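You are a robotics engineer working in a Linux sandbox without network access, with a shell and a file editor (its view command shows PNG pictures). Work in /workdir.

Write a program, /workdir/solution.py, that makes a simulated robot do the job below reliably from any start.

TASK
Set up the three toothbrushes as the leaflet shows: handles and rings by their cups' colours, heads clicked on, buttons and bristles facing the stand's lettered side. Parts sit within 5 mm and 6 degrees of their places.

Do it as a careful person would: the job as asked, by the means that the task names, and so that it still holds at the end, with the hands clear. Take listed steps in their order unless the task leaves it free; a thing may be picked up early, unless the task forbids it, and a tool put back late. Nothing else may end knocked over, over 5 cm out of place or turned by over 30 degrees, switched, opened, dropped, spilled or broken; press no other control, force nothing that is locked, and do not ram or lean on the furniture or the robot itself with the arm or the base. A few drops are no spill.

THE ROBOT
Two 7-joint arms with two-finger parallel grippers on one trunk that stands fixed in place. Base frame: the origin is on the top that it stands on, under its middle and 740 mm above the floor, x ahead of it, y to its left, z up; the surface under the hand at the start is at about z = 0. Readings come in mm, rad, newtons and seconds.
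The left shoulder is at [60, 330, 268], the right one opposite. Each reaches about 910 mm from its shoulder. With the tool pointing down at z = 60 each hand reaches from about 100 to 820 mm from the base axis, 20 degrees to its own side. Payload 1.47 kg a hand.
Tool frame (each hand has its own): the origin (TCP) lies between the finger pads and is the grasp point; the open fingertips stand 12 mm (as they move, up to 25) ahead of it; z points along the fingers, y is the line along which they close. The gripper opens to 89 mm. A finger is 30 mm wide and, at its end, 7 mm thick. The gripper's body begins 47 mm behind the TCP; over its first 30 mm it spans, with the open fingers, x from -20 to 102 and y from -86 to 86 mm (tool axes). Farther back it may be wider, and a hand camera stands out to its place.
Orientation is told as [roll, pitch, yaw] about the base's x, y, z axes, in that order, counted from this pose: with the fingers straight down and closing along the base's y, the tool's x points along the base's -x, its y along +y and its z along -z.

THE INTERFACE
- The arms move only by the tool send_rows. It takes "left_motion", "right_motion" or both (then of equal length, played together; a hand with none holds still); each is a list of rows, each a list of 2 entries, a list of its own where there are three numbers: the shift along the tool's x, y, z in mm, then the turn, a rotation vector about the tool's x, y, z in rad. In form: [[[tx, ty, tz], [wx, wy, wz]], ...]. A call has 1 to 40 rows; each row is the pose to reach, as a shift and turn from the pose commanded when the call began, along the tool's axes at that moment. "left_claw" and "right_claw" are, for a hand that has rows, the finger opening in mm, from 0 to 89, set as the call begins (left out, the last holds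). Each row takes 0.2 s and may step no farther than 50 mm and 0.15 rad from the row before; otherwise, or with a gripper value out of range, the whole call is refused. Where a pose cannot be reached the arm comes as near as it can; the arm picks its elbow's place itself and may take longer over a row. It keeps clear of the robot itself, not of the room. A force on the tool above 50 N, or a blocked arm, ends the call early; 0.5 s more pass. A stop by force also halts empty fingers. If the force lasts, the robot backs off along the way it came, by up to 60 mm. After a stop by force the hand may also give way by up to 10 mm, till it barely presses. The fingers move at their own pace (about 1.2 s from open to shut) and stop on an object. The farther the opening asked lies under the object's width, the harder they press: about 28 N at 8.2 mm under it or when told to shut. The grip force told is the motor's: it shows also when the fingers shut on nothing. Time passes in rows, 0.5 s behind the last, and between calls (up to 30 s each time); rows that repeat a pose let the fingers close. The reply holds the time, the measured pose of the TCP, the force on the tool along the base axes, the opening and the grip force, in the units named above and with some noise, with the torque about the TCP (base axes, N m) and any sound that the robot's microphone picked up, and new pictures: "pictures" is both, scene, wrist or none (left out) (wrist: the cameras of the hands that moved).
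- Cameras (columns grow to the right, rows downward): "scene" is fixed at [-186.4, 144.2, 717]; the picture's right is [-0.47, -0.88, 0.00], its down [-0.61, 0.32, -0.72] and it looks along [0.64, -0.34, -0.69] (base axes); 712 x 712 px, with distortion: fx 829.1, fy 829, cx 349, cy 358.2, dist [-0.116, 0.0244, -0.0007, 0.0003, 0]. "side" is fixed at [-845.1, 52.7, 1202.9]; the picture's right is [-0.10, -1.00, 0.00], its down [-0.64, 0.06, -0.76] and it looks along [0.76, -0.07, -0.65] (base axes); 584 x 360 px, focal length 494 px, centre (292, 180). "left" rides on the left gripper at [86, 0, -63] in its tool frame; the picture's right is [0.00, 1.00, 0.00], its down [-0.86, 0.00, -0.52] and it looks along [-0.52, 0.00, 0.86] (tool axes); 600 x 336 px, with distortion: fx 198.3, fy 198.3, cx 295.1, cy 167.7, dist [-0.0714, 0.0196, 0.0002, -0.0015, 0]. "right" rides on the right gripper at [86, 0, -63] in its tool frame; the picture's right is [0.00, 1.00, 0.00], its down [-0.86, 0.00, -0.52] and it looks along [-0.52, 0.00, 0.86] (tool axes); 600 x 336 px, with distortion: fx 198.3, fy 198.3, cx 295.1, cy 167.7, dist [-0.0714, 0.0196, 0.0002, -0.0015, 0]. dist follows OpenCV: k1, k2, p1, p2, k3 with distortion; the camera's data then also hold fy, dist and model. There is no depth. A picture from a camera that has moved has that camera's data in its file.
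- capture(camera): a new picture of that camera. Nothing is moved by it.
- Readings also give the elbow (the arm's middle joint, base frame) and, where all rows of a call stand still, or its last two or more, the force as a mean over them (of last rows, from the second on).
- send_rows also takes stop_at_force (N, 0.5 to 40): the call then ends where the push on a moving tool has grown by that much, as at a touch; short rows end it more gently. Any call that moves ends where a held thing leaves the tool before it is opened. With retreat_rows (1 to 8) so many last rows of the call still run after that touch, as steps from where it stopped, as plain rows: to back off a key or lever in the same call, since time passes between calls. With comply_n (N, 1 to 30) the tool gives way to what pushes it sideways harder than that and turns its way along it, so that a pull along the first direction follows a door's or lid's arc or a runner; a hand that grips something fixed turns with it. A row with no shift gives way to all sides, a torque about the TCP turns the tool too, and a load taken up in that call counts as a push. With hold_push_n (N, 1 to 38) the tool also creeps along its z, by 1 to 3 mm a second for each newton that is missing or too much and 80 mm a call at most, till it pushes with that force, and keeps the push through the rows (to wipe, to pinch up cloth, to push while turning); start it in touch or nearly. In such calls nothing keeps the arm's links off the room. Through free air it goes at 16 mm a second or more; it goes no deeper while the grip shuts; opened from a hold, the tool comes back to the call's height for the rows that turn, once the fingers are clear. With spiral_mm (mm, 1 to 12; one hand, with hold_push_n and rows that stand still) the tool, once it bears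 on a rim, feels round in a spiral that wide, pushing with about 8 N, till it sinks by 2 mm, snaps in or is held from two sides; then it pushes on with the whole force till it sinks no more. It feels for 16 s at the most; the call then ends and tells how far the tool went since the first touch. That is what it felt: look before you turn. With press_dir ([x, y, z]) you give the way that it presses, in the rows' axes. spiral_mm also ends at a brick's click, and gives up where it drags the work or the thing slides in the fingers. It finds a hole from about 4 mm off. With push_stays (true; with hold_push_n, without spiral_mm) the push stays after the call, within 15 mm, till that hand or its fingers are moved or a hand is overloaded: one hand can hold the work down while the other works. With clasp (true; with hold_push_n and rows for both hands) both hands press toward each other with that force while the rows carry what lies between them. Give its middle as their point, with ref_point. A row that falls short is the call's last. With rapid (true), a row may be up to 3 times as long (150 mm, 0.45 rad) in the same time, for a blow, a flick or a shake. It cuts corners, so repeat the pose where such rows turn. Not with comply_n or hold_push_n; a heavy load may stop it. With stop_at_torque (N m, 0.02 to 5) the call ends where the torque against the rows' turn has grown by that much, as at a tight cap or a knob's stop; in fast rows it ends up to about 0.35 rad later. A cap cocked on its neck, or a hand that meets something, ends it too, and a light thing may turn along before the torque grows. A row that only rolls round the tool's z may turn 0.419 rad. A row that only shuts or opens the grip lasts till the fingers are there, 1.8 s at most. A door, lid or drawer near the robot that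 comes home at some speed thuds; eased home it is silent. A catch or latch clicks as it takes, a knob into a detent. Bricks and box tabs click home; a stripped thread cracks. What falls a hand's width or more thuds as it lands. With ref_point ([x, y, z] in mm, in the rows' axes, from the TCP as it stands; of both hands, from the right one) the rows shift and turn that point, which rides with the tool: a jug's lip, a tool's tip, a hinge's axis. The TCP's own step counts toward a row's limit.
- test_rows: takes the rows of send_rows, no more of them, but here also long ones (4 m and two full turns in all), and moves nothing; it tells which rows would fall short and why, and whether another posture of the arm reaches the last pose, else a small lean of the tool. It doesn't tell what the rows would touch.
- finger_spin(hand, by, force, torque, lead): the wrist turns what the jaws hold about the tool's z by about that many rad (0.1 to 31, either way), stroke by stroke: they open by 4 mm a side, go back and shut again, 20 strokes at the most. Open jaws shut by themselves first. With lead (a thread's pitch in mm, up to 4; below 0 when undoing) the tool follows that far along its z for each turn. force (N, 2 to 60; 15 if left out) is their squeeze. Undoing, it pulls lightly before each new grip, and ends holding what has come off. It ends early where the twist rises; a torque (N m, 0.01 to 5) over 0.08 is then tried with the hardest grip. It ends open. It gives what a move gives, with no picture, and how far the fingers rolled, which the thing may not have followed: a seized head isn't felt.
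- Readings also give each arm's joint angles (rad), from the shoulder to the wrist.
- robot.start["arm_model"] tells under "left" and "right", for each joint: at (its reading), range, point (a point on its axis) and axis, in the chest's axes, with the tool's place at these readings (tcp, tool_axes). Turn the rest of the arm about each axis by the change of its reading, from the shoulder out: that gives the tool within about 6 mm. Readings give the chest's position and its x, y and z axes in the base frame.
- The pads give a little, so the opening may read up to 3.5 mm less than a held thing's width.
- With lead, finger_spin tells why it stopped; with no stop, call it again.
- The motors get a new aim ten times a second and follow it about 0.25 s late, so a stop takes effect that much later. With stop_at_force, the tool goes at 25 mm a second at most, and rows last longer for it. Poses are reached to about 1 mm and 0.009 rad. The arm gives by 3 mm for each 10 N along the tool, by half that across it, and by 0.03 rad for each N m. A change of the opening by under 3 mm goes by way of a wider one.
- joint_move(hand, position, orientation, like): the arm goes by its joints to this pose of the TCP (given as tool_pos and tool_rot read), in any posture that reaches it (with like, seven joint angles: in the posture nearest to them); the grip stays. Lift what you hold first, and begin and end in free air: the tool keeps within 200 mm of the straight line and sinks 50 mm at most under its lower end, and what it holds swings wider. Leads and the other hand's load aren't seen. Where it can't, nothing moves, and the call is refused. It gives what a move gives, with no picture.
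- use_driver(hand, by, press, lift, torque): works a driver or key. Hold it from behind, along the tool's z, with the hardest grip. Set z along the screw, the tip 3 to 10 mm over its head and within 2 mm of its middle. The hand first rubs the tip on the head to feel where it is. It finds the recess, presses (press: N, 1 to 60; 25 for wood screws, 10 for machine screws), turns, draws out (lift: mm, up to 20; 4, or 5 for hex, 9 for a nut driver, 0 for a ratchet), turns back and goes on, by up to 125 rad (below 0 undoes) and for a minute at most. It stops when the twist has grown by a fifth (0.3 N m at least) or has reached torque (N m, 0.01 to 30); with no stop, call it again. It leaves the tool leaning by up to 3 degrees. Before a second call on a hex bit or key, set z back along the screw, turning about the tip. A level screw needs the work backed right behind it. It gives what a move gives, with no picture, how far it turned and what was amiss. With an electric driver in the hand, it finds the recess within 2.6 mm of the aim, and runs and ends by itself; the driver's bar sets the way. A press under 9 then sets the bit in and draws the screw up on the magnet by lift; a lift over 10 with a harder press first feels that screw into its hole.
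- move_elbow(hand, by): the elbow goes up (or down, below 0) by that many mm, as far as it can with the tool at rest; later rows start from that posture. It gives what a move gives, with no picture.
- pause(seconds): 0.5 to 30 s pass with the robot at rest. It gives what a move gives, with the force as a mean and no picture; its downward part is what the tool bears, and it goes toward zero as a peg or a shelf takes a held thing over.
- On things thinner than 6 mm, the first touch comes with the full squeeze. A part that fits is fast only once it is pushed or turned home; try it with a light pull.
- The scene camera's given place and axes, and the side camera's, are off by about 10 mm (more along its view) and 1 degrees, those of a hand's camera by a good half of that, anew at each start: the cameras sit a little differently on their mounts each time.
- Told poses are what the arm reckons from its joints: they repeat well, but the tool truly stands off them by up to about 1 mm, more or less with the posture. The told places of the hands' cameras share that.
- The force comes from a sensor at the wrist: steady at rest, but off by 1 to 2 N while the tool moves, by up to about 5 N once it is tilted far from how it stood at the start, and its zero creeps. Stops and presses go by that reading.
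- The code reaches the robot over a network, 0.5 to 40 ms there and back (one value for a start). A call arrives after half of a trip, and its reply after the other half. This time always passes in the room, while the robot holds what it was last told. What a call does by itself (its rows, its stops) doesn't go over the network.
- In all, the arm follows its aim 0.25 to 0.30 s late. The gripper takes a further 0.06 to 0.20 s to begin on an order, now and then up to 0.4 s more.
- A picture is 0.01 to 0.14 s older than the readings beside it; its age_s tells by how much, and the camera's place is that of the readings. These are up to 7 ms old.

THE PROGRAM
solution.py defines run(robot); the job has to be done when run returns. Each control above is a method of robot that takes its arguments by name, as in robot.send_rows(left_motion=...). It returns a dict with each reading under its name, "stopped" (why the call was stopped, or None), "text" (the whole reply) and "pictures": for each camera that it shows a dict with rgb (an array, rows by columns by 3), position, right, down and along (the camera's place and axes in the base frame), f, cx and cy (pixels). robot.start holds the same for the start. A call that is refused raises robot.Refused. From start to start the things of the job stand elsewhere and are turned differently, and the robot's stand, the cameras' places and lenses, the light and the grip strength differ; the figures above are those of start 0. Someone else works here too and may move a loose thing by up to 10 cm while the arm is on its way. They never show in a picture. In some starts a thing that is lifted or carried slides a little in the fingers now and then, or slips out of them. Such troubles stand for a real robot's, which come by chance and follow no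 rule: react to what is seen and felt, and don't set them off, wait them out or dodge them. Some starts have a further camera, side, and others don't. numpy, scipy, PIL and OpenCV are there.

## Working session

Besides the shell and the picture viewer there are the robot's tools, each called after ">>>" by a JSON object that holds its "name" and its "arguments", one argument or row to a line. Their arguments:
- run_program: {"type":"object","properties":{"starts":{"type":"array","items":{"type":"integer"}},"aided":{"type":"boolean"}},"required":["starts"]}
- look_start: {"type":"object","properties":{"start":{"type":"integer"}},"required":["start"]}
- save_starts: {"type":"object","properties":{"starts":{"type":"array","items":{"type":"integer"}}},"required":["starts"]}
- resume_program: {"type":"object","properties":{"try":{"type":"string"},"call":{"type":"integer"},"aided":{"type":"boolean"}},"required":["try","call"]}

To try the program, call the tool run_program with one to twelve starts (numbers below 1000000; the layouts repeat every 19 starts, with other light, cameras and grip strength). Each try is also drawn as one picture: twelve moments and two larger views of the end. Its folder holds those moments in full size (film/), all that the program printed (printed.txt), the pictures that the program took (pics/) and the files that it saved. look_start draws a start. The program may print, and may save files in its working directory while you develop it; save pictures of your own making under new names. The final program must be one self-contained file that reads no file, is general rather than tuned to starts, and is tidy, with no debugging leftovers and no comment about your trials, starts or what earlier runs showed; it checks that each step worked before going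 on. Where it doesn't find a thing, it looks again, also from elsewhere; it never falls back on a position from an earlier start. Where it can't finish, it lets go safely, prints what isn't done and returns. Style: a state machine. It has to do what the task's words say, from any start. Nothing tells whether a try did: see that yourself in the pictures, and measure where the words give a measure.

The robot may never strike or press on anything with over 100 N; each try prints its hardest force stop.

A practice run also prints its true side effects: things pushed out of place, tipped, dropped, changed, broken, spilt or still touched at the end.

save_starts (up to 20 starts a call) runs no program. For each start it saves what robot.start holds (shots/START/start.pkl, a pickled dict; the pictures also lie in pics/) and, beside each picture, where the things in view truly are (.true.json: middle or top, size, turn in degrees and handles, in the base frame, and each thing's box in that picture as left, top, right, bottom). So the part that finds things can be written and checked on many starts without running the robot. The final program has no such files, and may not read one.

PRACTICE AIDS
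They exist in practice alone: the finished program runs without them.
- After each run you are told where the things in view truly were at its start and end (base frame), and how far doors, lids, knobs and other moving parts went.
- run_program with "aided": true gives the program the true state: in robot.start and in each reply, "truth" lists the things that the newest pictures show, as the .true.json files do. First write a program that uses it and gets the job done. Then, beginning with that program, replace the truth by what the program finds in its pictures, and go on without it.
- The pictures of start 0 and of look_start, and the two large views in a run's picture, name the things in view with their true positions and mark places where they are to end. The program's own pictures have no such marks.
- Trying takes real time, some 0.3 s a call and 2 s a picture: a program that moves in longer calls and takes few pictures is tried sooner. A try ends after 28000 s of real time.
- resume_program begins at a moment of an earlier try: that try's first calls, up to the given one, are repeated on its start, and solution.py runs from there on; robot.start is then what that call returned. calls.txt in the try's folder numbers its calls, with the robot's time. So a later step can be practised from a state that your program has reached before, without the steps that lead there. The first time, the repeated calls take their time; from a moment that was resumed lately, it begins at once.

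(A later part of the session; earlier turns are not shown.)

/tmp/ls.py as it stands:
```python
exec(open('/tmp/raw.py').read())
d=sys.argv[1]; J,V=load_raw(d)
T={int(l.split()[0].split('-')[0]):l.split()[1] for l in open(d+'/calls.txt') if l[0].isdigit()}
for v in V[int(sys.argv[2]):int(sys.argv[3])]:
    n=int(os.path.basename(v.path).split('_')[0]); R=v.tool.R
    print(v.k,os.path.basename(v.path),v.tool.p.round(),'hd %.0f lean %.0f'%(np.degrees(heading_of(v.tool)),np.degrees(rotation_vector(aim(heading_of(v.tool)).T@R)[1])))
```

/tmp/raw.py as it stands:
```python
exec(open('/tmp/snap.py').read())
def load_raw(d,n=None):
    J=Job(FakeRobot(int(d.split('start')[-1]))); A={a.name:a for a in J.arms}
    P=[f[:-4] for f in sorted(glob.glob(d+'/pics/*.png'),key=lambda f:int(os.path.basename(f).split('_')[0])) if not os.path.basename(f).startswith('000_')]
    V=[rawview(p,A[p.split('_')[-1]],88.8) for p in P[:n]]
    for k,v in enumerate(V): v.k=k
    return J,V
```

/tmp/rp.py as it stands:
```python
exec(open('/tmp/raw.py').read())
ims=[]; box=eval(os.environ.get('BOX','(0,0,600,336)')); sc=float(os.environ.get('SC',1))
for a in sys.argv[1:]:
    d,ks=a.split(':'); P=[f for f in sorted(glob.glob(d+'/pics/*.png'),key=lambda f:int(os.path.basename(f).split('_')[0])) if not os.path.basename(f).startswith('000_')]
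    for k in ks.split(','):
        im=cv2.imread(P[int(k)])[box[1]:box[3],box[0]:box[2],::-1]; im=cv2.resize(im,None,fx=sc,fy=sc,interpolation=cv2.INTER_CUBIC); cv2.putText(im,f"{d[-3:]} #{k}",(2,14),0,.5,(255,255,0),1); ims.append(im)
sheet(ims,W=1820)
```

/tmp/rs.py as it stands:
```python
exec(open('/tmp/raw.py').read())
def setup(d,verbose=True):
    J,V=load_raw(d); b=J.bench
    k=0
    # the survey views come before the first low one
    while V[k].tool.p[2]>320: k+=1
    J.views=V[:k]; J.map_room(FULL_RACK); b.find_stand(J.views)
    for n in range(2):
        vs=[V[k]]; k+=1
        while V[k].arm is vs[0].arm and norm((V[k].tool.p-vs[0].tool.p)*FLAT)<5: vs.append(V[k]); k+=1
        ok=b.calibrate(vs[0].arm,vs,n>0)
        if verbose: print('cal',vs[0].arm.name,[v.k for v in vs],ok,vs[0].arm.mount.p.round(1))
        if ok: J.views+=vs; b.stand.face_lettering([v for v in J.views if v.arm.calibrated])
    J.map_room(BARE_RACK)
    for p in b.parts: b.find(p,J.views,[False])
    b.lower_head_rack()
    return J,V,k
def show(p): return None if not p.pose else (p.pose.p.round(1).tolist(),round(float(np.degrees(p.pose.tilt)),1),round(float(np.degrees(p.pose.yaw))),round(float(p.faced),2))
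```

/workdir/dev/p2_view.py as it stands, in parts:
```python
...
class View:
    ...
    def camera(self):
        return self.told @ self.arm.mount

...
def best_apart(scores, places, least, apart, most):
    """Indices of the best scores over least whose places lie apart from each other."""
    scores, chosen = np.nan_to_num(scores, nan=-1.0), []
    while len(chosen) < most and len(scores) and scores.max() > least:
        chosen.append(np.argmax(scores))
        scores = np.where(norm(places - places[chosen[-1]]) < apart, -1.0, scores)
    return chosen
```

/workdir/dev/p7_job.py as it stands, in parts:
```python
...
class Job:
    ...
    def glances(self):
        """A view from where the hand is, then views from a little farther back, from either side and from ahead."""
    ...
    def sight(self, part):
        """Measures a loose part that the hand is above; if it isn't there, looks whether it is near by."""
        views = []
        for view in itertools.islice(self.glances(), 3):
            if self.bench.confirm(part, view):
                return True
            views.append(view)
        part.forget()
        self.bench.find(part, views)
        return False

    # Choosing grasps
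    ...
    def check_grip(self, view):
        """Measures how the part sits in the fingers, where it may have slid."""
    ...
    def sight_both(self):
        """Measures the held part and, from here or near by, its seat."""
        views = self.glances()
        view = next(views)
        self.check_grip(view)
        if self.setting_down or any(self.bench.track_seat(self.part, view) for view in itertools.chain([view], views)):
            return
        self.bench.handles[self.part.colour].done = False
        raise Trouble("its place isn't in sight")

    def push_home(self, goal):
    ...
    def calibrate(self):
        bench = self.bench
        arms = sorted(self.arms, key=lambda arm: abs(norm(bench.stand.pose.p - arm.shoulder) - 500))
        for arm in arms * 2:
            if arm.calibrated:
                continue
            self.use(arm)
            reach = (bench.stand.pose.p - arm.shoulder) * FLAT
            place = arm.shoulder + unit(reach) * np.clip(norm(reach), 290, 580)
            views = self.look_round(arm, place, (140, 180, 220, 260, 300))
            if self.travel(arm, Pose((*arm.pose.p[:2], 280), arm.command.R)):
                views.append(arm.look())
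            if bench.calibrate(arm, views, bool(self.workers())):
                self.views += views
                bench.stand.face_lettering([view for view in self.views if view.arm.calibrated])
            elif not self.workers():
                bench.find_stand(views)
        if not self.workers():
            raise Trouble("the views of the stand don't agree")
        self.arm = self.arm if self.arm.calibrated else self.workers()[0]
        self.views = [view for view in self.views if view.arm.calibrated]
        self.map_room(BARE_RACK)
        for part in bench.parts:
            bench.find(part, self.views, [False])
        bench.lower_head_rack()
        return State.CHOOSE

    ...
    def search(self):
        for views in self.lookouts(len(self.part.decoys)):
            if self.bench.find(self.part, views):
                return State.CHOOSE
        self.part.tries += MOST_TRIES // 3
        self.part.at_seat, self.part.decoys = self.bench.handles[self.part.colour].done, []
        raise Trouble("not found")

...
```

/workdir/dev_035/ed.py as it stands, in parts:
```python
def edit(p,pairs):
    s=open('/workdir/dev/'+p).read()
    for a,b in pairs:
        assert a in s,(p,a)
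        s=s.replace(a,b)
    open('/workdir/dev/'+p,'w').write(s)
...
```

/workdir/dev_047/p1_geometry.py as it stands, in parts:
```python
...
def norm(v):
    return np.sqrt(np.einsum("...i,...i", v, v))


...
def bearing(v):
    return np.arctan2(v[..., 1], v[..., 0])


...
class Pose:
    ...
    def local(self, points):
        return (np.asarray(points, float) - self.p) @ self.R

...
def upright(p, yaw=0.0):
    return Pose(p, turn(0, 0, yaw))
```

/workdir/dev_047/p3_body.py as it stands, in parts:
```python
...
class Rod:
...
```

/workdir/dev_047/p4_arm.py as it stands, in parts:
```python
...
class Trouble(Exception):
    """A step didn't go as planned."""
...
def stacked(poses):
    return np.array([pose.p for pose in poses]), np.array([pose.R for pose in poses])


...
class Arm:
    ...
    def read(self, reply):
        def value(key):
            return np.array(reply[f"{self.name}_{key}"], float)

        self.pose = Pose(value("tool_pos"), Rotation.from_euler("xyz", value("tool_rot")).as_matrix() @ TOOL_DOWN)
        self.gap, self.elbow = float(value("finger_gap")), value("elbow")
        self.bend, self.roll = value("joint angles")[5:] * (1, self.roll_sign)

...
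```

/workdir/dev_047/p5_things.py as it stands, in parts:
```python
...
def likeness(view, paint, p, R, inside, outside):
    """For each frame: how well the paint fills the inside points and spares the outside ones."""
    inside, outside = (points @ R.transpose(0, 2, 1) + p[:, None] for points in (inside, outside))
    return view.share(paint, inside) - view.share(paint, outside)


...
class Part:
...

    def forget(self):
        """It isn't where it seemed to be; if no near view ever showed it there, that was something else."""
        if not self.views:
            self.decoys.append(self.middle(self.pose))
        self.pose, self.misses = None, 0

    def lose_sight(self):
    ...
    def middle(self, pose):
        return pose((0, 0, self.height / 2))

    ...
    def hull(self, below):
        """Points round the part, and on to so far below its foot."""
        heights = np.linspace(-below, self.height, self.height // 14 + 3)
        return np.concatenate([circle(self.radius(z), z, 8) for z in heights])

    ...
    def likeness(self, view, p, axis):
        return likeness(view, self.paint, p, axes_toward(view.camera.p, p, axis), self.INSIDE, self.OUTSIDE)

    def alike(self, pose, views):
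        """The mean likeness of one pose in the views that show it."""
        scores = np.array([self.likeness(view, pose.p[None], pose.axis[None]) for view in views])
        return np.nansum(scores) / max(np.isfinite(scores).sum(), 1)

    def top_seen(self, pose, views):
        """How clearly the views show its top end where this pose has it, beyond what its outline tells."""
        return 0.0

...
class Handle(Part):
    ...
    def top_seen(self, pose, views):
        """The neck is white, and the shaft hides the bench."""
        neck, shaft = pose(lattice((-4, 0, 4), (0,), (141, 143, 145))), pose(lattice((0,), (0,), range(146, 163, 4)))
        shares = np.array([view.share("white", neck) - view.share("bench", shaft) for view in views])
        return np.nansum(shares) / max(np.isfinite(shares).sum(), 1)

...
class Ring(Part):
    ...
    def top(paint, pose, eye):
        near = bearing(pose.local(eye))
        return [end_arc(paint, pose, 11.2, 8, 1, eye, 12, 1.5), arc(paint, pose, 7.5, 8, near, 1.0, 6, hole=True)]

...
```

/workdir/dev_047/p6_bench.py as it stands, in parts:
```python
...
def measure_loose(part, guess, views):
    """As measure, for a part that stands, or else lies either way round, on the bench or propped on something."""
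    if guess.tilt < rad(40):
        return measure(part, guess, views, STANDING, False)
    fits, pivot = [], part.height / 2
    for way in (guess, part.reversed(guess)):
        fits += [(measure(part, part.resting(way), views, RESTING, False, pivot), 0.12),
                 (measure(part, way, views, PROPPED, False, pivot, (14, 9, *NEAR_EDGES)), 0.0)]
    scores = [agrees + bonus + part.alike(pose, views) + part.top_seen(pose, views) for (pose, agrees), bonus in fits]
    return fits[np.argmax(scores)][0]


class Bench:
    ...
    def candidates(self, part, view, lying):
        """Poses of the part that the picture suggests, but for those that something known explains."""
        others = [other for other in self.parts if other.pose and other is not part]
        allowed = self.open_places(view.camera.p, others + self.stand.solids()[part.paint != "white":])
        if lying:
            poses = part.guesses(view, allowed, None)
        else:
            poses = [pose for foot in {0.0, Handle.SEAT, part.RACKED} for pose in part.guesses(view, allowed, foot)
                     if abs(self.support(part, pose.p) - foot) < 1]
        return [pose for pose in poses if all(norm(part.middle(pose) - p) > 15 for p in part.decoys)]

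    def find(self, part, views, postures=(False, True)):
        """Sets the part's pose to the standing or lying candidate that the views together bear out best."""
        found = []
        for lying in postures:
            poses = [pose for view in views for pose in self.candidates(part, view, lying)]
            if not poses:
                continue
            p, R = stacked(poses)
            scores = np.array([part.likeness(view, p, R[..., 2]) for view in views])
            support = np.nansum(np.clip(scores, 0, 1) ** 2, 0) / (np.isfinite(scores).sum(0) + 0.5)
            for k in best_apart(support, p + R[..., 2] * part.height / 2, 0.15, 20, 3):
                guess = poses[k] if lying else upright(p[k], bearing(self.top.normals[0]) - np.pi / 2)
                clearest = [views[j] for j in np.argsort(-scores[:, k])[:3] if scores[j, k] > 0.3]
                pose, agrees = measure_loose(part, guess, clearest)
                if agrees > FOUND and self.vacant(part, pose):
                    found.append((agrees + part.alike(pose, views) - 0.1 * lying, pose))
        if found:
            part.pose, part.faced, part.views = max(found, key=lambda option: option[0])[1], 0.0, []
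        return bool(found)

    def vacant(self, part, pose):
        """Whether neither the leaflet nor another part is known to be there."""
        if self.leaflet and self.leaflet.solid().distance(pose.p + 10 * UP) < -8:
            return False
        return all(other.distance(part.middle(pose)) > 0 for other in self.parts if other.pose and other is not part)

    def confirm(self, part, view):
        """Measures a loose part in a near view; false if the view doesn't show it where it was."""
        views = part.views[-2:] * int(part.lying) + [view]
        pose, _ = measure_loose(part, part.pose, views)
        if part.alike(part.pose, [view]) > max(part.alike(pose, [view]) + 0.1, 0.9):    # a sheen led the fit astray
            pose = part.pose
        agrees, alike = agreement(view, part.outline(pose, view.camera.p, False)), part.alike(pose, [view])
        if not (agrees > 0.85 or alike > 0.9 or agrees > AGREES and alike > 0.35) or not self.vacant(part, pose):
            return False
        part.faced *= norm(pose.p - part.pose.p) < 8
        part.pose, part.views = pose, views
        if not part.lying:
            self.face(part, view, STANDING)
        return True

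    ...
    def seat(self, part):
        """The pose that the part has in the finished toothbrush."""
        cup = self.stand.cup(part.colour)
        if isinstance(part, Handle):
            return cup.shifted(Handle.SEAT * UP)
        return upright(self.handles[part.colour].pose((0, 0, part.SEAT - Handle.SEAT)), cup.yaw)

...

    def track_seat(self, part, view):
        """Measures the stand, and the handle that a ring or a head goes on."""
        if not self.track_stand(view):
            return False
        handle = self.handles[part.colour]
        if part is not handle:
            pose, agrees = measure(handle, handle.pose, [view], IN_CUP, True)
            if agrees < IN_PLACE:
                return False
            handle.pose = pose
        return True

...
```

```bash
cd /workdir && cat > /tmp/r2.py <<'EOF'
exec(open('/tmp/rs.py').read())
J,V,k=setup('runs/047_start207',False); b=J.bench
for c in ('yellow','pink'): h=b.handles[c]; h.pose=b.seat(h); h.at_seat=True
part=b.handles['teal']
def trace(part,views):
    for lying in (False,True):
        poses=[pose for view in views for pose in b.candidates(part,view,lying)]
        if not poses: print('  none',lying); continue
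        p,R=stacked(poses)
        scores=np.array([part.likeness(view,p,R[...,2]) for view in views])
        support=np.nansum(np.clip(scores,0,1)**2,0)/(np.isfinite(scores).sum(0)+0.5)
        for k in best_apart(support,p+R[...,2]*part.height/2,0.15,20,3):
            guess=poses[k] if lying else upright(p[k],bearing(b.top.normals[0])-np.pi/2)
            clearest=[views[j] for j in np.argsort(-scores[:,k])[:3] if scores[j,k]>0.3]
            pose,agrees=measure_loose(part,guess,clearest)
            print('  ',lying,p[k].round(),'sup %.2f'%support[k],'->',pose.p.round(1),'tilt %.0f'%np.degrees(pose.tilt),'agr %.2f alike %.2f'%(agrees,part.alike(pose,views)),b.vacant(part,pose))
for ks in ((27,),(28,),(29,30,31),(32,),(33,),(34,35,36),(37,38),(39,)):
    vs=[V[k] for k in ks]
    for v in vs: v.gap=52
    print(ks); trace(part,vs)
EOF
python3 /tmp/r2.py
```

```text
(27,)
   False [107. 162.   5.] sup 0.67 -> [113.1 163.    5. ] tilt 0 agr 0.96 alike 0.95 True
   True [220. 187.  14.] sup 0.23 -> [185.9 168.  -42.1] tilt 40 agr 0.60 alike 0.73 True
   True [ 79. 153.  14.] sup 0.16 -> [ 66.4 160.2  42.9] tilt 113 agr 0.41 alike 0.43 True
(28,)
   False [117. 168.   5.] sup 0.67 -> [115.  163.9   5. ] tilt 1 agr 1.00 alike 0.00 True
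(29, 30, 31)
   False [131. 159.   5.] sup 0.40 -> [131.5 162.1   5. ] tilt 0 agr 0.15 alike 0.67 True
   False [125. 134.   5.] sup 0.17 -> [131.4 147.5   5. ] tilt 0 agr 0.16 alike 0.46 True
   True [94. 31. 14.] sup 0.35 -> [93.5 35.7 15.6] tilt 91 agr 0.38 alike 0.58 True
   True [109.  60.  14.] sup 0.30 -> [110.2 164.1   5.4] tilt 12 agr 0.97 alike 0.97 True
   True [115. 166.  14.] sup 0.29 -> [93.4 35.6 16.1] tilt 92 agr 0.36 alike 0.59 True
(32,)
   False [125. 170.   5.] sup 0.40 -> [126.5 172.5   5. ] tilt 0 agr 0.38 alike 0.62 True
   False [110. 192.   5.] sup 0.17 -> [114.2 191.2   5. ] tilt 0 agr 0.19 alike 0.58 True
   False [136. 147.   5.] sup 0.16 -> [136.1 144.2   5. ] tilt 0 agr 0.25 alike 0.40 True
   True [126. 132.  14.] sup 0.51 -> [121.4 133.5  30.9] tilt 94 agr 0.50 alike 0.59 True
   True [134. 167.  14.] sup 0.34 -> [126.1 160.1  13.9] tilt 90 agr 0.26 alike 0.66 True
   True [ 88. 264.  14.] sup 0.29 -> [119.8 129.9  21. ] tilt 90 agr 0.52 alike 0.65 True
(33,)
   False [131. 169.   5.] sup 0.43 -> [132.7 175.1   5. ] tilt 0 agr 0.25 alike 0.69 True
   False [126. 202.   0.] sup 0.15 -> [127.3 204.2   0. ] tilt 0 agr 0.16 alike 0.43 True
   True [130. 160.  14.] sup 0.37 -> [127.8 158.9  14. ] tilt 90 agr 0.27 alike 0.68 True
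   True [162. 281.  14.] sup 0.35 -> [151.9 282.6  13.3] tilt 90 agr 0.49 alike 0.69 True
   True [119. 166.  14.] sup 0.24 -> [156.7 305.5  13.8] tilt 90 agr 0.44 alike 0.51 True
(34, 35, 36)
   False [106. 161.   5.] sup 0.72 -> [110.6 162.1   5.1] tilt 0 agr 0.99 alike 0.67 True
   True [167. 258.  14.] sup 0.16 -> [106.2 151.8 -13. ] tilt 10 agr 0.62 alike 0.57 True
(37, 38)
   False [107. 180.   5.] sup 0.34 -> [111.  180.7   5. ] tilt 0 agr 0.17 alike 0.68 True
   False [ 82. 176.   5.] sup 0.23 -> [ 94.4 179.8   5. ] tilt 0 agr 0.18 alike 0.60 True
   False [132. 184.   5.] sup 0.22 -> [126.5 182.    5. ] tilt 0 agr 0.18 alike 0.57 True
   True [-18. 145.  14.] sup 0.43 -> [ -0.3 165.4  62.9] tilt 97 agr 0.54 alike 0.76 True
   True [-45. 141.  14.] sup 0.31 -> [ -1.6 164.9  61. ] tilt 88 agr 0.53 alike 0.76 True
   True [ 21. 162.  14.] sup 0.22 -> [-29.5 159.9  45. ] tilt 83 agr 0.41 alike 0.48 True
(39,)
  none True
```

```bash
cd /workdir && python3 /tmp/ls.py runs/047_start204 14 100; cat dev/p1_geometry.py | sed -n 1,140p
```

```text
14 091_right [444. 296. 200.] hd 20 lean -30
15 103_left [444. 294. 201.] hd -45 lean 0
16 119_left [435. 110. 226.] hd -10 lean -0
17 124_left [435. 109. 181.] hd -9 lean -0
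18 135_left [437. 110. 204.] hd 10 lean 0
19 145_left [445. 366. 201.] hd -20 lean -15
20 154_left [445. 365. 201.] hd 70 lean 0
21 165_left [425. 185. 225.] hd 49 lean -0
22 170_left [425. 185. 181.] hd 49 lean -1
23 182_left [424. 185. 204.] hd 9 lean -15
24 191_left [444. 436. 201.] hd -20 lean -0
25 200_left [445. 435. 201.] hd 50 lean 0
26 212_left [450.  36. 226.] hd 50 lean -0
27 216_left [449.  36. 181.] hd 48 lean 0
28 233_left [450.  35. 204.] hd 10 lean -0
29 238_left [374. 267.  93.] hd 20 lean -0
30 242_left [375. 267.  93.] hd 40 lean -0
31 256_left [374. 267.  92.] hd 80 lean 0
32 259_left [316. 278.  92.] hd 80 lean 0
33 262_left [384. 316.  92.] hd 80 lean -0
34 266_left [377. 322.  92.] hd 20 lean -0
35 270_left [377. 321.  93.] hd 40 lean -0
36 287_left [429. 143. 261.] hd 38 lean -0
37 292_left [429. 141. 261.] hd -207 lean 0
38 297_left [429. 141. 261.] hd -93 lean -0
39 304_left [400. 242.  91.] hd -40 lean -15
40 309_left [400. 240.  92.] hd -80 lean 0
41 320_left [400. 240.  96.] hd -80 lean -24
42 336_left [437. 109. 222.] hd 10 lean -24
43 346_left [436. 110. 238.] hd 9 lean -0
44 353_left [139.  63.  92.] hd -0 lean 15
45 373_right [142.  63.  91.] hd -20 lean -0
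46 383_right [424. 184. 214.] hd 10 lean -0
47 396_right [422. 184. 237.] hd 10 lean -15
48 419_left [208. 235.  92.] hd -0 lean 30
49 451_left [210. 233.  96.] hd -60 lean 24
50 469_left [449.  35. 220.] hd 10 lean 24
51 485_left [450.  35. 238.] hd 10 lean 0
52 495_left [444. -95. 135.] hd 0 lean 0
53 499_left [446. -95. 135.] hd -21 lean 0
54 509_left [437. 110. 293.] hd 10 lean -1
55 513_left [438. 110. 248.] hd 10 lean -0
56 525_left [437. 110. 277.] hd 10 lean -0
57 538_left [ 443. -214.  135.] hd -0 lean -15
58 545_left [ 446. -214.  135.] hd 32 lean 0
59 561_left [292. -52. 260.] hd 7 lean 0
60 566_left [293. -52. 261.] hd -239 lean -0
61 571_left [292. -51. 261.] hd -125 lean 0
62 581_left [426. 185. 238.] hd 10 lean -15
63 588_left [405. -47.  95.] hd -220 lean -0
64 593_left [403. -49.  94.] hd -82 lean 0
65 602_left [410. -41.  93.] hd 49 lean -0
66 612_left [ 310. -100.   44.] hd -0 lean -1
67 623_left [ 301. -100.   94.] hd -270 lean 0
68 629_left [ 301. -101.   94.] hd -153 lean -0
69 637_left [ 317. -101.   96.] hd -2 lean 42
70 648_left [ 278. -104.   72.] hd 10 lean -48
71 682_right [ 299. -100.  122.] hd -170 lean 0
72 685_right [354. -91. 121.] hd -170 lean 0
73 688_right [398. -83. 122.] hd -170 lean 0
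74 691_right [343. -87.  93.] hd -205 lean 0
75 696_right [344. -88.  92.] hd -86 lean 0
76 701_right [348. -79.  95.] hd -115 lean -30
77 714_right [294. -12.  65.] hd -30 lean 60
78 725_right [275.  -0. 122.] hd -30 lean 0
79 730_right [274.  -1. 121.] hd -121 lean -0
80 741_right [423. 185. 291.] hd 10 lean 0
81 746_right [424. 185. 248.] hd 10 lean -0
82 759_right [423. 184. 276.] hd 10 lean -15
83 763_right [ 444. -157.  134.] hd -0 lean -15
84 783_left [ 445. -156.  135.] hd 15 lean 0
85 797_left [ 400. -101.  261.] hd 14 lean -0
86 802_left [ 400. -101.  261.] hd -232 lean -0
87 807_left [ 400. -101.  261.] hd -118 lean 0
88 815_left [448.  34. 238.] hd 10 lean 0
89 823_left [494. -91.  94.] hd -196 lean 0
90 829_left [494. -91.  94.] hd -77 lean -0
91 843_right [498. -75.  94.] hd -106 lean -15
92 856_right [294. -12.  74.] hd -30 lean 76
93 867_right [274.  -1. 121.] hd -30 lean 0
94 879_left [275.   1. 123.] hd 58 lean -0
95 889_left [450.  35. 292.] hd 10 lean 0
96 893_left [450.  35. 247.] hd 10 lean -0
97 905_left [450.  35. 276.] hd 10 lean -0
98 908_left [450.  35. 277.] hd 10 lean -0
99 912_left [424. 187. 277.] hd 10 lean 0
"""Sets up three toothbrushes on their charging stand: all handles, then all rings, then all heads.

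The hand cameras map the bench and are calibrated on the stand. Each part is found by fitting a model of its
outline to the pictures, measured again in the fingers, lowered by feel, and inspected in its place. What has
been moved or has fallen is searched for, stood up and taken anew. Job, at the end, is the state machine.
"""

import contextlib
import copy
import itertools
import re
from enum import Enum, auto

import cv2
import numpy as np
from scipy.spatial.transform import Rotation

UP, FLAT = np.array([0.0, 0.0, 1.0]), np.array([1.0, 1.0, 0.0])
TOOL_DOWN = np.diag([-1.0, 1.0, -1.0])
COLOURS = ("yellow", "pink", "teal")


# ----------------------------------------------------------------------------
# Geometry (mm and rad, base frame unless said otherwise)
# ----------------------------------------------------------------------------

def rad(degrees):
    return np.radians(degrees)


def wrap(angle):
    return (angle + np.pi) % (2 * np.pi) - np.pi


def norm(v):
    return np.sqrt(np.einsum("...i,...i", v, v))


def unit(v):
    return v / np.maximum(norm(v), 1e-9)[..., None]


def bearing(v):
    return np.arctan2(v[..., 1], v[..., 0])


def level(angle):
    """The level unit vector with this bearing."""
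    return np.stack([np.cos(angle), np.sin(angle), np.zeros_like(angle, float)], -1)


def turn(x, y, z):
    """The matrix of a rotation vector."""
    return cv2.Rodrigues(np.array([x, y, z], float))[0]


def aim(heading, lean=0.0):
    """Tool axes with the camera looking along heading and the fingers tipped that way by lean."""
    return turn(0, 0, heading) @ turn(0, -lean, 0) @ TOOL_DOWN


def lattice(*axes):
    """Every combination of the given coordinates, one to a row."""
    return np.stack(np.meshgrid(*axes, indexing="ij"), -1).reshape(-1, len(axes)).astype(float)


class Pose:
    """A place p and axes R (columns); calling it maps its own points to the outer frame."""

    def __init__(self, p=(0, 0, 0), R=None):
        self.p = np.array(p, float)
        self.R = np.eye(3) if R is None else R

    def __call__(self, points):
        return np.asarray(points, float) @ self.R.T + self.p

    def __matmul__(self, other):
        return Pose(self(other.p), self.R @ other.R)

    def inverse(self):
        return Pose(-self.R.T @ self.p, self.R.T)

    def local(self, points):
        return (np.asarray(points, float) - self.p) @ self.R

    def shifted(self, by):
        return Pose(self.p + by, self.R)

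    def nudged(self, step, pivot=0.0):
        """Shifted and turned along its own axes, about a point on its z."""
        R = turn(*step[3:6])
        return self @ Pose(step[:3] + pivot * (UP - R[:, 2]), R)

    def spun(self, angle):
        return Pose(self.p, self.R @ turn(0, 0, angle))

    @property
    def axis(self):
        return self.R[:, 2]

    @property
    def tilt(self):
        return np.arccos(np.clip(self.R[2, 2], -1, 1))

    @property
    def yaw(self):
        return bearing(self.R[:, 0])


def upright(p, yaw=0.0):
    return Pose(p, turn(0, 0, yaw))
```

```bash
cd /workdir && SC=1 python3 /tmp/rp.py runs/047_start204:30,31,33,34,35,36,39,40,41; sed -n 140,260p dev/p1_geometry.py; cat dev/p3_body.py
```

```text
# ----------------------------------------------------------------------------
# The robot's own shape, and things to keep clear of
# ----------------------------------------------------------------------------

UPPER_ARM, FOREARM, FOREARM_BEND = 297.7, 351.2, rad(12.75)
WRIST_OFFSET, WRIST_TO_TCP = 76.0, 247.0
FOREARM_RADII = np.linspace(105, 75, 6)     # from the elbow to the wrist
HAND_CAMERA = (86.0, 0.0, -63.0)
# Gripper body, camera with its bracket, and wrist, as corners of boxes in the tool frame.
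HAND_BOXES = [((-22, -50, -77), (22, 50, -47)), ((-40, -60, -150), (40, 60, -70)),
              ((40, -10, -135), (80, 10, -80)), ((70, -22, -100), (104, 22, -50)),
              ((-46, -46, -285), (46, 46, -150))]


def fingertip(gap):
    """How far the fingertips stand ahead of the TCP; they swing on links of 55 mm."""
    return np.sqrt(55 ** 2 - (gap / 2 - 9) ** 2) - 29.9


def finger_boxes(gap):
    """Pads, finger backs, knuckles and links of both fingers, in the tool frame."""
    tip, half = fingertip(gap), gap / 2
    boxes = [((-15, half, tip - 40), (15, half + 7, tip)),
             ((-15, half + 4, tip - 50), (15, half + 16, tip - 16)),
             ((-18, half + 4, tip - 66), (18, half + 32, tip - 44)),
             ((-12, half + 4, -85), (12, half + 41, tip - 66))]
    return boxes + [((low[0], -high[1], low[2]), (high[0], -low[1], high[2])) for low, high in boxes]


def box_points(low, high, spacing):
    return lattice(*[np.linspace(a, b, int((b - a) / spacing) + 2) for a, b in zip(low, high)])


def hand_points(gap):
    tips = lattice(np.arange(-15, 16, 5), (-gap / 2 - 7, gap / 2 + 7), (fingertip(gap),))
    return np.concatenate([tips] + [box_points(*box, 16) for box in finger_boxes(gap)]
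                          + [box_points(*box, 28) for box in HAND_BOXES])


def posture(shoulder, p, R):
    """The elbow, wrist, wrist bend and last joint's angle of the arm for tool poses, with the elbow up."""
    axis = R[..., 2]
    hub = p - WRIST_TO_TCP * axis
    side = outward = level(bearing(hub - shoulder))
    for _ in range(5):
        wrist = hub - WRIST_OFFSET * side
        span = norm(wrist - shoulder)[..., None]
        along = (wrist - shoulder) / span
        across = unit(np.cross(UP, along))
        run = (UPPER_ARM ** 2 - FOREARM ** 2 + span ** 2) / (2 * span)
        elbow = shoulder + run * along + np.sqrt(np.maximum(UPPER_ARM ** 2 - run ** 2, 0)) * np.cross(along, across)
        forearm = unit(wrist - elbow)
        forearm = forearm * np.cos(FOREARM_BEND) + np.cross(across, forearm) * np.sin(FOREARM_BEND)
        side = forearm - axis * np.sum(forearm * axis, -1, keepdims=True)
        bend = norm(side) * np.sign(np.sum(side * outward, -1))
        side = unit(side) * np.sign(bend)[..., None]
    roll = -np.arctan2(np.sum(side * R[..., 1], -1), np.sum(side * R[..., 0], -1))
    return elbow, wrist, bend, roll


class Block:
    """A convex solid, given by the outward normals of its faces and their distances from the origin."""

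    def __init__(self, normals, offsets):
        self.normals, self.offsets = np.array(normals, float), np.array(offsets, float)

    def distance(self, points):
        return np.maximum.reduce([points @ normal - offset for normal, offset in zip(self.normals, self.offsets)])


def block(pose, low, high):
    normals = np.concatenate([pose.R.T, -pose.R.T])
    return Block(normals, np.concatenate([high, np.negative(low)]) + normals @ pose.p)


def drum(pose, radius, height):
    normals = np.concatenate([level(rad(np.arange(0, 360, 30))), [UP, -UP]])
    return Block(normals, np.append(np.full(12, radius), (height, 0)) + normals @ pose.p)


class Rod:
    def __init__(self, a, b, radius):
        self.a, self.along, self.radius = np.array(a, float), np.subtract(b, a), radius

    def distance(self, points):
        share = np.clip((points - self.a) @ self.along / max(self.along @ self.along, 1e-9), 0, 1)
        return norm(points - self.a - share[..., None] * self.along) - self.radius
```

View /tmp/a.png

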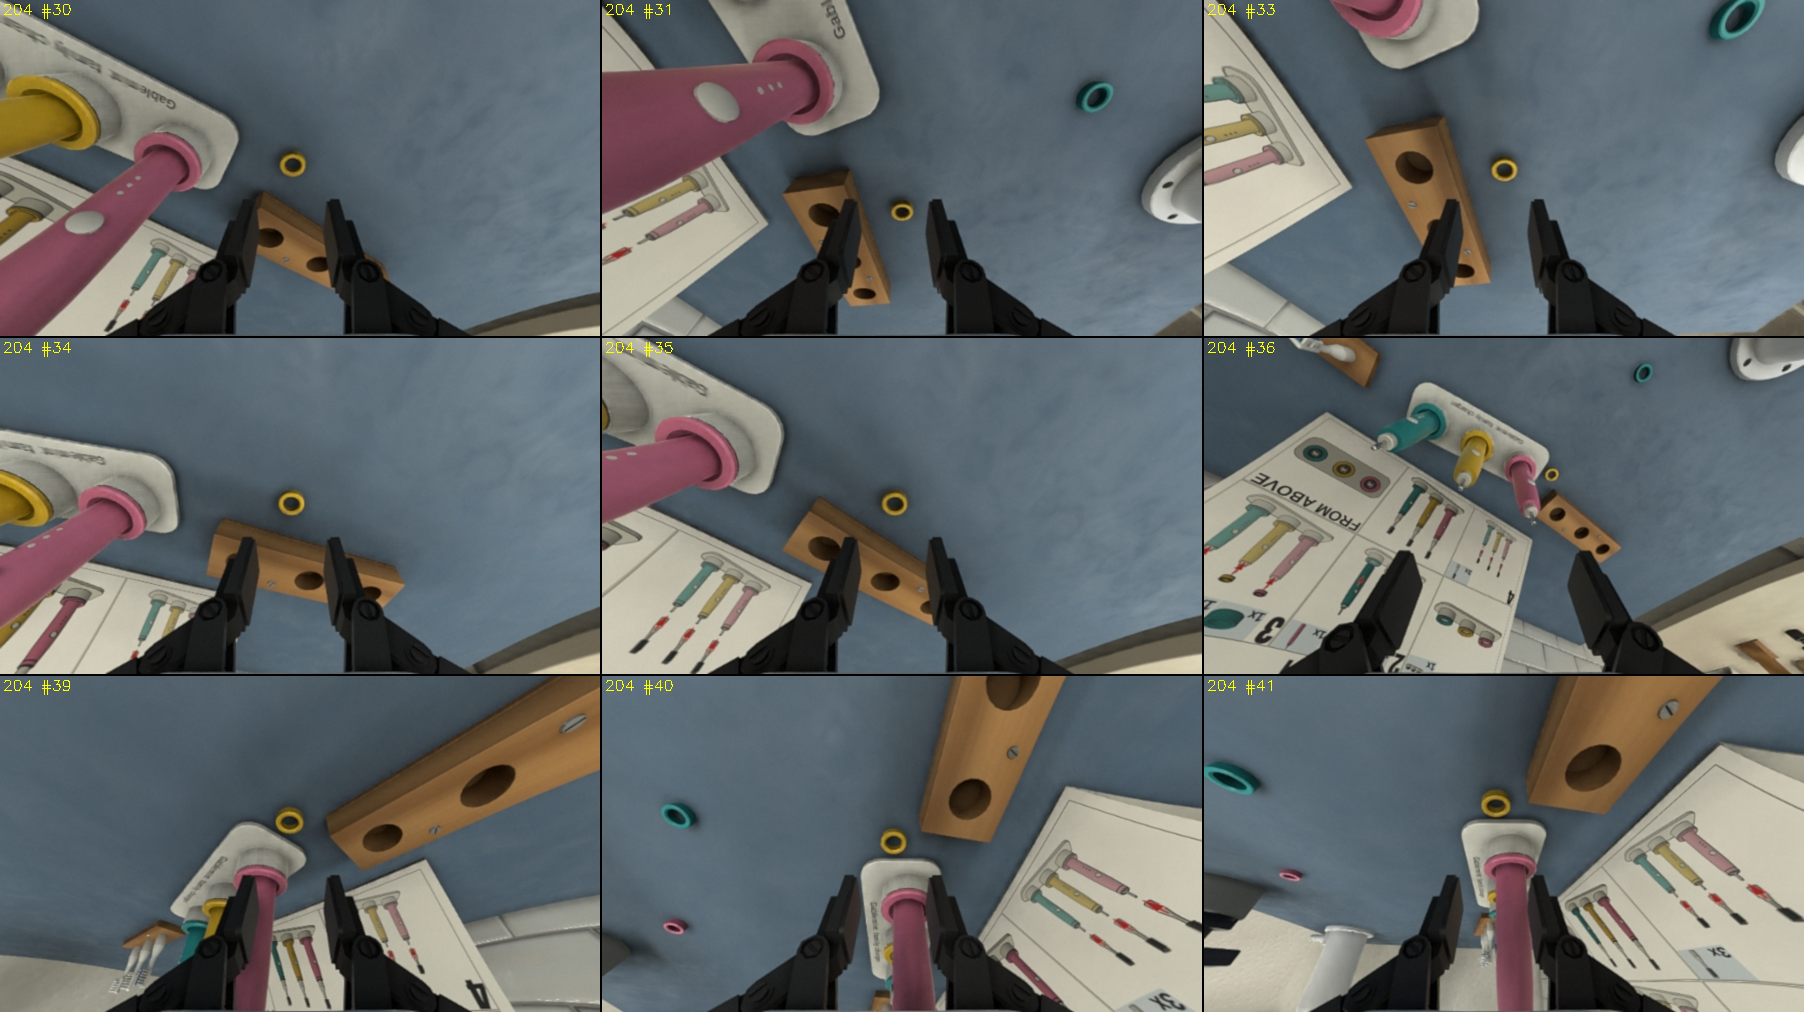

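```bash
cd /workdir && python3 - <<'EOF'
exec(open('/workdir/dev/ed.py').read())
edit('p5_things.py',[
('''    def forget(self):
        """It isn't where it seemed to be; if no near view ever showed it there, that was something else."""
        if not self.views:
            self.decoys.append(self.middle(self.pose))
        self.pose, self.misses = None, 0
''','''    def sighted(self, pose):
        """Notes a first, rough sighting, or (None) that there is none."""
        self.pose, self.faced, self.views = pose, 0.0, []
        return bool(pose)

    def forget(self, instead=None):
        """It isn't where it seemed to be; if no near view ever showed it there, that was something else."""
        if not self.views:
            self.decoys.append(self.middle(self.pose))
        self.misses = 0
        self.sighted(instead)

    def decoys_at(self, pose):
        return [norm(self.middle(pose) - decoy) < 15 for decoy in self.decoys]
'''),
('''    def distance(self, points):
        q = self.pose.local(points)
        z = q[..., 2]
''','''    def sunk(self, pose):
        """Whether this pose would put it well into the bench."""
        return pose(self.hull(0))[:, 2].min() < -12

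    def distance(self, points):
        q = self.pose.local(points)
        z = q[..., 2]
'''),
])
edit('p6_bench.py',[
('''    scores = [agrees + bonus + part.alike(pose, views) + part.top_seen(pose, views) for (pose, agrees), bonus in fits]
''','''    scores = [agrees + bonus + part.alike(pose, views) + part.top_seen(pose, views) - 3 * part.sunk(pose)
              for (pose, agrees), bonus in fits]
'''),
('''if all(norm(part.middle(pose) - p) > 15 for p in part.decoys)]''','''if not any(part.decoys_at(pose))]'''),
('''        """Sets the part's pose to the standing or lying candidate that the views together bear out best."""
''','''        """The standing or lying candidate that the views together bear out best; None if they bear out none."""
'''),
('''        if found:
            part.pose, part.faced, part.views = max(found, key=lambda option: option[0])[1], 0.0, []
        return bool(found)
''','''        return max(found, key=lambda option: option[0])[1] if found else None
'''),
('''        part.pose, part.views = pose, views
''','''        part.pose, part.views = pose, views
        part.decoys = [decoy for decoy, here in zip(part.decoys, part.decoys_at(pose)) if not here]
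'''),
('''    def track_seat(self, part, view):
''','''    def hides_handle(self, part, pose, view):
        """Whether a ring or a head that is held at this pose covers its handle's top in the view."""
        handle = self.handles[part.colour]
        return part is not handle and Rod(view.camera.p, handle.pose((0, 0, handle.BODY)), 7.5).distance(pose.p) < 0

    def track_seat(self, part, view):
'''),
])
edit('p7_job.py',[
('''        part.forget()
        self.bench.find(part, views)
        return False
''','''        part.forget(self.bench.find(part, views))
        return False
'''),
('''            bench.find(part, self.views, [False])
''','''            part.sighted(bench.find(part, self.views, [False]))
'''),
('''            if self.bench.find(self.part, views):
''','''            if self.part.sighted(self.bench.find(self.part, views)):
'''),
('''        views = self.glances()
        view = next(views)
        self.check_grip(view)
        if self.setting_down or any(self.bench.track_seat(self.part, view) for view in itertools.chain([view], views)):
            return
        self.bench.handles[self.part.colour].done = False
        raise Trouble("its place isn't in sight")
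''','''        part, bench, views = self.part, self.bench, self.glances()
        nearest = next(views)
        self.check_grip(nearest)
        clear = (view for view in itertools.chain([nearest], views)
                 if not bench.hides_handle(part, view.tool @ self.arm.grip, view))
        if not self.setting_down and not any(bench.track_seat(part, view) for view in clear):
            bench.handles[part.colour].done = False
            raise Trouble("its place isn't in sight")
'''),
])
EOF
grep -n "\.find(\|forget(" dev/p*.py dev/shim.py; sed -i 's/for p in b.parts: b.find(p,J.views,\[False\])/for p in b.parts: p.sighted(b.find(p,J.views,[False]))/' /tmp/rs.py; head -30 dev/off.py; cat dev/mk.sh; cat dev/shim.py
```

```text
dev/p5_things.py:73:    def forget(self, instead=None):
dev/p7_job.py:193:        part.forget(self.bench.find(part, views))
dev/p7_job.py:396:            part.sighted(bench.find(part, self.views, [False]))
dev/p7_job.py:417:            if self.part.sighted(self.bench.find(self.part, views)):
dev/p7_job.py:436:            part.forget()
import sys, json, glob, pickle, os
from PIL import Image
_here=os.path.dirname(__file__)
for _f in sorted(glob.glob(_here+'/p[0-9]_*.py')): exec(open(_f).read(),globals())
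if 'finger_boxes' not in globals(): exec(open(_here+'/tmp_fing.py').read(),globals())
NOM=Pose([86,0,-63.2],np.column_stack([[0,1,0],[-.8559,0,-.5171],[-.5171,0,.8559]]))
class FakeArm:
    def __init__(s,name='x'): s.mount=Pose(); s.calibrated=False; s.balance=np.ones(3); s.name=name
def rawview(path,arm,gap):
    c=json.load(open(path+'.json')); c['rgb']=cv2.imread(path+'.png')[:,:,::-1].copy()
    arm.pose=Pose(c['position'],np.column_stack([c[k] for k in ('right','down','along')]))@NOM.inverse(); arm.gap=gap
    v=View(c,arm); v.path=path; return v
def draw(view,edges,scale=4,pad=12,box=None,reach=2):
    px=view.project(np.concatenate([e.points for e in edges])) if edges else np.zeros((0,2))
    if box is None:
        ok=(px>0).all(1)&(px<np.array([600,336])).all(1); q=px[ok] if ok.any() else np.array([[300,168.]])
        lo=np.maximum(q.min(0)-pad,0).astype(int); hi=np.minimum(q.max(0)+pad,np.array([600,336])).astype(int)
    else: lo=np.array(box[:2]); hi=np.array(box[2:])
    im=cv2.resize(np.clip(view.rgb[lo[1]:hi[1],lo[0]:hi[0]],0,255).astype(np.uint8),None,fx=scale,fy=scale,interpolation=cv2.INTER_CUBIC)
    if edges:
        t,n,w=find_edges(view,edges,reach)
        for p,q,ww in zip(px,t,w):
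            good=ww>0 and norm(p-q)<.9
            cv2.circle(im,tuple(np.round(((p-lo+.5)*scale-.5)*4).astype(int)),5,(0,255,0) if good else ((0,0,255) if np.isnan(ww) else (255,0,0)),-1,cv2.LINE_AA,2)
    return im
def sheet(ims,out='/tmp/a.png',W=1900):
    x=y=h=0; pos=[]
    for im in ims:
        if x+im.shape[1]>W and x>0: x=0; y+=h+2; h=0
        pos.append((x,y)); x+=im.shape[1]+2; h=max(h,im.shape[0])
#!/bin/bash
# build with shim and extra python lines
cd /workdir; python3 dev/build.py dev/shim.py; for l in "$@"; do echo "$l" >> solution.py; done; python3 -m py_compile solution.py
# ---- development instrumentation (never in the final file) ----
import pickle, time, copy
np.set_printoptions(precision=1,suppress=True,linewidth=200)
LOG=[]; ELB=[]; G={'truth':None,'t0':time.time(),'n':0,'sim':0}
_send=Arm.send
def send(self,poses,gap=None,pressing=False,**o):
    rb=self.robot
    if not hasattr(rb,'_sr'):
        rb._sr=rb.send_rows
        def sr(**k):
            r=rb._sr(**k); G['sim']=r['time']; G['rep']=r
            if r.get('truth') and r.get('pictures'): G['truth']=r['truth']
            for n in ('left','right'):
                if n+'_motion' in k: ELB.append((n,r[n+'_tool_pos'],r[n+'_tool_rot'],r[n+'_elbow'],r[n+'_joint angles'],r['time']))
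            x=[l[:120] for l in r['text'].split('\n') if l.startswith('heard') or 'out of reach' in l or ('stopped' in l and 'as was asked' not in l)]
            if x: print('      !',r['time'],*x); G['thud']=G.get('thud',0)+('thud' in str(x))
            return r
        rb.send_rows=sr
    return _send(self,poses,gap,pressing,**o)
Arm.send=send
_look=Arm.look
def look(self):
    v=_look(self); J=G['job']; b=J.bench; G['n']+=1; v.k=len(LOG)
    LOG.append(dict(arm=self.name,tool=(v.tool.p,v.tool.R),gap=v.gap,mount=(self.mount.p,self.mount.R),cal=self.calibrated,truth=G['truth'],time=G['sim'],
        part=J.part.name if J.part else None,state=G.get('state'),grip=(self.grip.p,self.grip.R) if self.load else None,
        parts={p.name:(p.pose.p,p.pose.R) for p in b.parts if p.pose},stand=(b.stand.pose.p,b.stand.pose.R,b.stand.order) if b.stand.pose else None))
    return v
Arm.look=look
def terr(part,pose):
    if not G['truth'] or pose is None: return ''
    kind=type(part).__name__.lower()
    c=pose((0,-1.45 if kind=='head' else 0,part.height/2))
    T=[t for t in G['truth'] if kind in t['name'] and (kind=='head' or part.colour in t['name'])]
    if not T: return '(not in truth)'
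    t=min(T,key=lambda t:norm(c-t['centre']))
    return f"err {c-t['centre']}"+(f" yaw {np.degrees(wrap(pose.yaw-rad(t['yaw']))):.1f}" if kind!='ring' else '')+f" tilt {np.degrees(pose.tilt):.1f}/{t['tilt']}"
_measure=measure
def measure(part,guess,views,spread,faced,*r):
    p,a=_measure(part,guess,views,spread,faced,*r)
    nm=[k for k,v in globals().items() if type(v) is tuple and k.isupper() and v[:5]==spread[:5]][0]
    if not G.get('quiet') and nm not in('SLID','RESTING','PROPPED'): print(f"    #{views[-1].k} {part.name[:16]} {nm}{'+' if faced else ''} a={a:.2f} d={p.p-guess.p} {terr(part,p)}")
    return p,a
_ml=measure_loose
def measure_loose(part,guess,views):
    p,a=_ml(part,guess,views)
    if not G.get('quiet') and guess.tilt>rad(40): print(f"    #{views[-1].k} {part.name[:16]} LYING x{len(views)} a={a:.2f} at {part.middle(p)} {terr(part,p)}")
    return p,a
_find=Bench.find
def find(self,part,views,*r):
    G['quiet']=True; ok=_find(self,part,views,*r); G['quiet']=False
    if G.get('state')!='calibrate': print('    find',[v.k for v in views],ok and f"{part.middle(part.pose)} {terr(part,part.pose)}")
    return ok
Bench.find=find
def wrapstate(n):
    f=getattr(Job,n)
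    def g(self):
        G['state']=n; print(f"[{G['sim']:.0f}s/{time.time()-G['t0']:.0f}] {n} {self.part.name if self.part and n!='choose' else ''}") if n!='choose' else None
        try: r=f(self)
        except Trouble: raise
        except Exception:
            import traceback; print(traceback.format_exc()); raise
        if n=='calibrate':
            for a in self.arms: print('    mount',a.name,a.mount.p,np.degrees(rotation_vector(a.mount.R)).round(2))
            s=self.bench.stand; print('    stand',s.pose((0,-6,0)),np.degrees(s.pose.yaw).round(1),s.order)
            print('    parts',*[(p.pose.p.round().astype(int).tolist() if p.pose else None) for p in self.bench.parts])
        return r
    setattr(Job,n,g)
for _s in State:
    if _s is not State.END: wrapstate(_s.name.lower())
_ho=Job.hover_over
def ho(self,part):
    r=_ho(self,part); print('    hover',self.arm.name,r and (np.degrees(r[:2]).round().tolist(),r[2]),'down' if self.setting_down else '','roll',round(self.arm.roll,2),'unreachable',G.pop('un',0)); return r
Job.hover_over=ho
_cg=Job.check_grip
def cg(self,view):
    g=self.arm.grip; _cg(self,view); n=self.arm.grip
    print('    grip',n.p-g.p,np.degrees(rotation_vector(g.R.T@n.R)),terr(self.part,view.tool@n))
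Job.check_grip=cg
_cs=Bench.check_seat
def cs(self,part,view):
    r=_cs(self,part,view); h=self.handles[part.colour]
    print('    seated',r,view.arm.name,'askew',[round(float(np.degrees(self.askew(p))),1) for p in (h,part) if p.pose and p.MARK is not None],round(float(part.faced),2)); return r
Bench.check_seat=cs
_ph=Job.push_home
def ph(self,goal):
    r=_ph(self,goal); print('    push',r,self.arm.pose.p-goal.p,'gap',self.arm.gap); return r
Job.push_home=ph
_re=Arm.reaches
def re_(self,poses):
    rb=self.robot
    if not hasattr(rb,'_tr'):
        rb._tr=rb.test_rows
        def tr(**k):
            t=time.time(); r=rb._tr(**k); G['tt']=G.get('tt',0)+time.time()-t; G['tn']=G.get('tn',0)+1; G['txt']=r['text']; return r
        rb.test_rows=tr
    r=_re(self,poses)
    if not r: G['un']=G.get('un',0)+1; G.setdefault('why',[]).append((self.name,G['sim'],G['txt'][:400],[(p.p,p.R) for p in poses]))
    return r
Arm.reaches=re_
def run(robot):
    J=G['job']=Job(robot)
    try: J.run()
    finally:
        pickle.dump(LOG,open('log.pkl','wb')); pickle.dump(ELB,open('elb.pkl','wb')); pickle.dump(G.get('why',[]),open('why.pkl','wb')); print('.'*2400); print('pictures',G['n'],'troubles',J.troubles,'done',sum(p.done for p in J.bench.parts),'drops',G.get('thud',0),'tests',G.get('tn'),len(G.get('why',[])),round(G.get('tt',0)),'real',round(time.time()-G['t0']))
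MOST_TROUBLES=12
# forced drops for practising the recovery
DROPS={}
_follow=Arm.follow
def follow(self,poses,gap=None,in_free_air=False):
    J=G['job']
    if self.load and in_free_air and not J.setting_down and DROPS.get(self.load.name,0)>0 and norm((poses[-1].p-self.command.p)[:2])>100:
        DROPS[self.load.name]-=1
        rng=np.random.default_rng(int(abs(poses[-1].p[0]*1000))); k=int(len(poses)*rng.uniform(.05,1.0))
        if k: _follow(self,poses[:k],gap,True)
        print('    FORCED DROP',self.load.name,self.pose.p)
        load,self.load=self.load,None
        _send(self,poses[k:k+3],45.0,True); _send(self,[self.command]*6,0.0,True); self.load=load
        raise Trouble('dropped on purpose')
    return _follow(self,poses,gap,in_free_air)
Arm.follow=follow
# ---- resuming from a saved state ----
class _U(pickle.Unpickler):
    def find_class(s,m,n): return globals()[n] if n in globals() and not m.startswith('numpy') and n[0].isupper() and n!='Rotation' else super().find_class(m,n)
def plain(o):
    if isinstance(o,(Pose,Block,Rod,Part,Stand,Leaflet,Bench)):
        k=id(o)
        if k not in plain.seen:
            plain.seen[k]=d={'__c':type(o).__name__}; d.update({a:([] if a=='views' else plain(b)) for a,b in vars(o).items()})
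        return plain.seen[k]
    if isinstance(o,(list,tuple)): return type(o)(plain(x) for x in o)
    if isinstance(o,dict): return {a:plain(b) for a,b in o.items()}
    return o
def unplain(o,seen):
    if isinstance(o,dict) and '__c' in o:
        if id(o) not in seen:
            c=globals()[o['__c']]; x=seen[id(o)]=c.__new__(c)
            if issubclass(c,Part): x.__init__(o['colour'])
            vars(x).update({a:unplain(b,seen) for a,b in o.items() if a!='__c'})
        return seen[id(o)]
    if isinstance(o,(list,tuple)): return type(o)(unplain(x,seen) for x in o)
    if isinstance(o,dict): return {a:unplain(b,seen) for a,b in o.items()}
    return o
def snapshot(J):
    plain.seen={}
    return plain(dict(bench=J.bench,part=J.part,arm=J.arm.name,unreviewed=J.unreviewed,arms=[dict(mount=a.mount,calibrated=a.calibrated,balance=a.balance,walls=a.walls,load=a.load,grip=a.grip) for a in J.arms]))
SNAPS=[]
_choose=Job.choose
def choose(self):
    SNAPS.append((G['sim'],snapshot(self))); return _choose(self)
Job.choose=choose
RESUME=None
_run=run
def run(robot):
    if RESUME:
        path,t,layout=RESUME
        S=unplain([s for s in pickle.load(open(path,'rb')) if s[0]<=t][-1][1],{})
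        old=pickle.load(open(f'/workdir/shots/{layout}/start.pkl','rb'))
        robot.start={**old,**{k:v for k,v in robot.start.items() if k!='pictures'}}
        def survey(self):
            fx=self.bench.fixtures; self.bench=S['bench']; self.bench.fixtures=fx; self.part=S['part']; self.unreviewed=S['unreviewed']
            for a,d in zip(self.arms,S['arms']):
                vars(a).update(d)
                if a.name==S['arm']: self.arm=a
            return State.CHOOSE
        Job.survey=survey
    try: _run(robot)
    finally: pickle.dump(SNAPS,open('snaps.pkl','wb'))
_st=Job.strokes
def st(self,part):
    r=_st(self,part); print('    strokes',len(r),[(a.name,s((0,0,24)).round().tolist(),sh.round().tolist()) for a,s,sh in r[:1]]); return r
Job.strokes=st
_cc=Job.can_carry
def cc(self,part,grasp):
    r=_cc(self,part,grasp)
    if not r: print('    cannot carry',self.arm.name)
    return r
Job.can_carry=cc
UNTIL=None
_choose2=Job.choose
def choose2(self):
    if UNTIL and [p for p in self.bench.parts if p.name==UNTIL][0].done: return State.FINISH
    return _choose2(self)
Job.choose=choose2
RANDOM_DROPS=0
_init=Job.__init__
def init(self,robot):
    _init(self,robot)
    if RANDOM_DROPS:
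        rng=np.random.default_rng(int(robot.start['pictures']['scene']['rgb'].sum())); P=self.bench.parts
        DROPS.update({P[k].name:1 for k in rng.choice(9,RANDOM_DROPS,replace=False)})
Job.__init__=init
ON_PLATE={}
_follow2=Arm.follow
def follow2(self,poses,gap=None,in_free_air=False):
    J=G['job']
    if self.load and in_free_air and not J.setting_down and ON_PLATE.get(self.load.name,0)>0 and norm((poses[-1].p-self.command.p)[:2])>100:
        ON_PLATE[self.load.name]-=1
        rng=np.random.default_rng(int(abs(poses[-1].p[0]*1000))); st=J.bench.stand.pose
        _follow2(self,poses,gap,True)
        while True:
            q=np.array([rng.uniform(-110,110),rng.uniform(-45,35),0])
            if min(norm(q-(x,0,0)) for x in (-76,0,76))>30 and norm((st(q)-self.command(self.grip.p))*FLAT)<70: break
        self.glide(self.command.shifted((st(q)-self.command(self.grip.p))*FLAT))
        print('    FORCED DROP on plate',self.load.name,q)
        load,self.load=self.load,None
        _send(self,[self.command]*4,45.0,True); _send(self,[self.command]*6,0.0,True); self.load=load
        raise Trouble('dropped on purpose')
    return _follow2(self,poses,gap,in_free_air)
Arm.follow=follow2
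```

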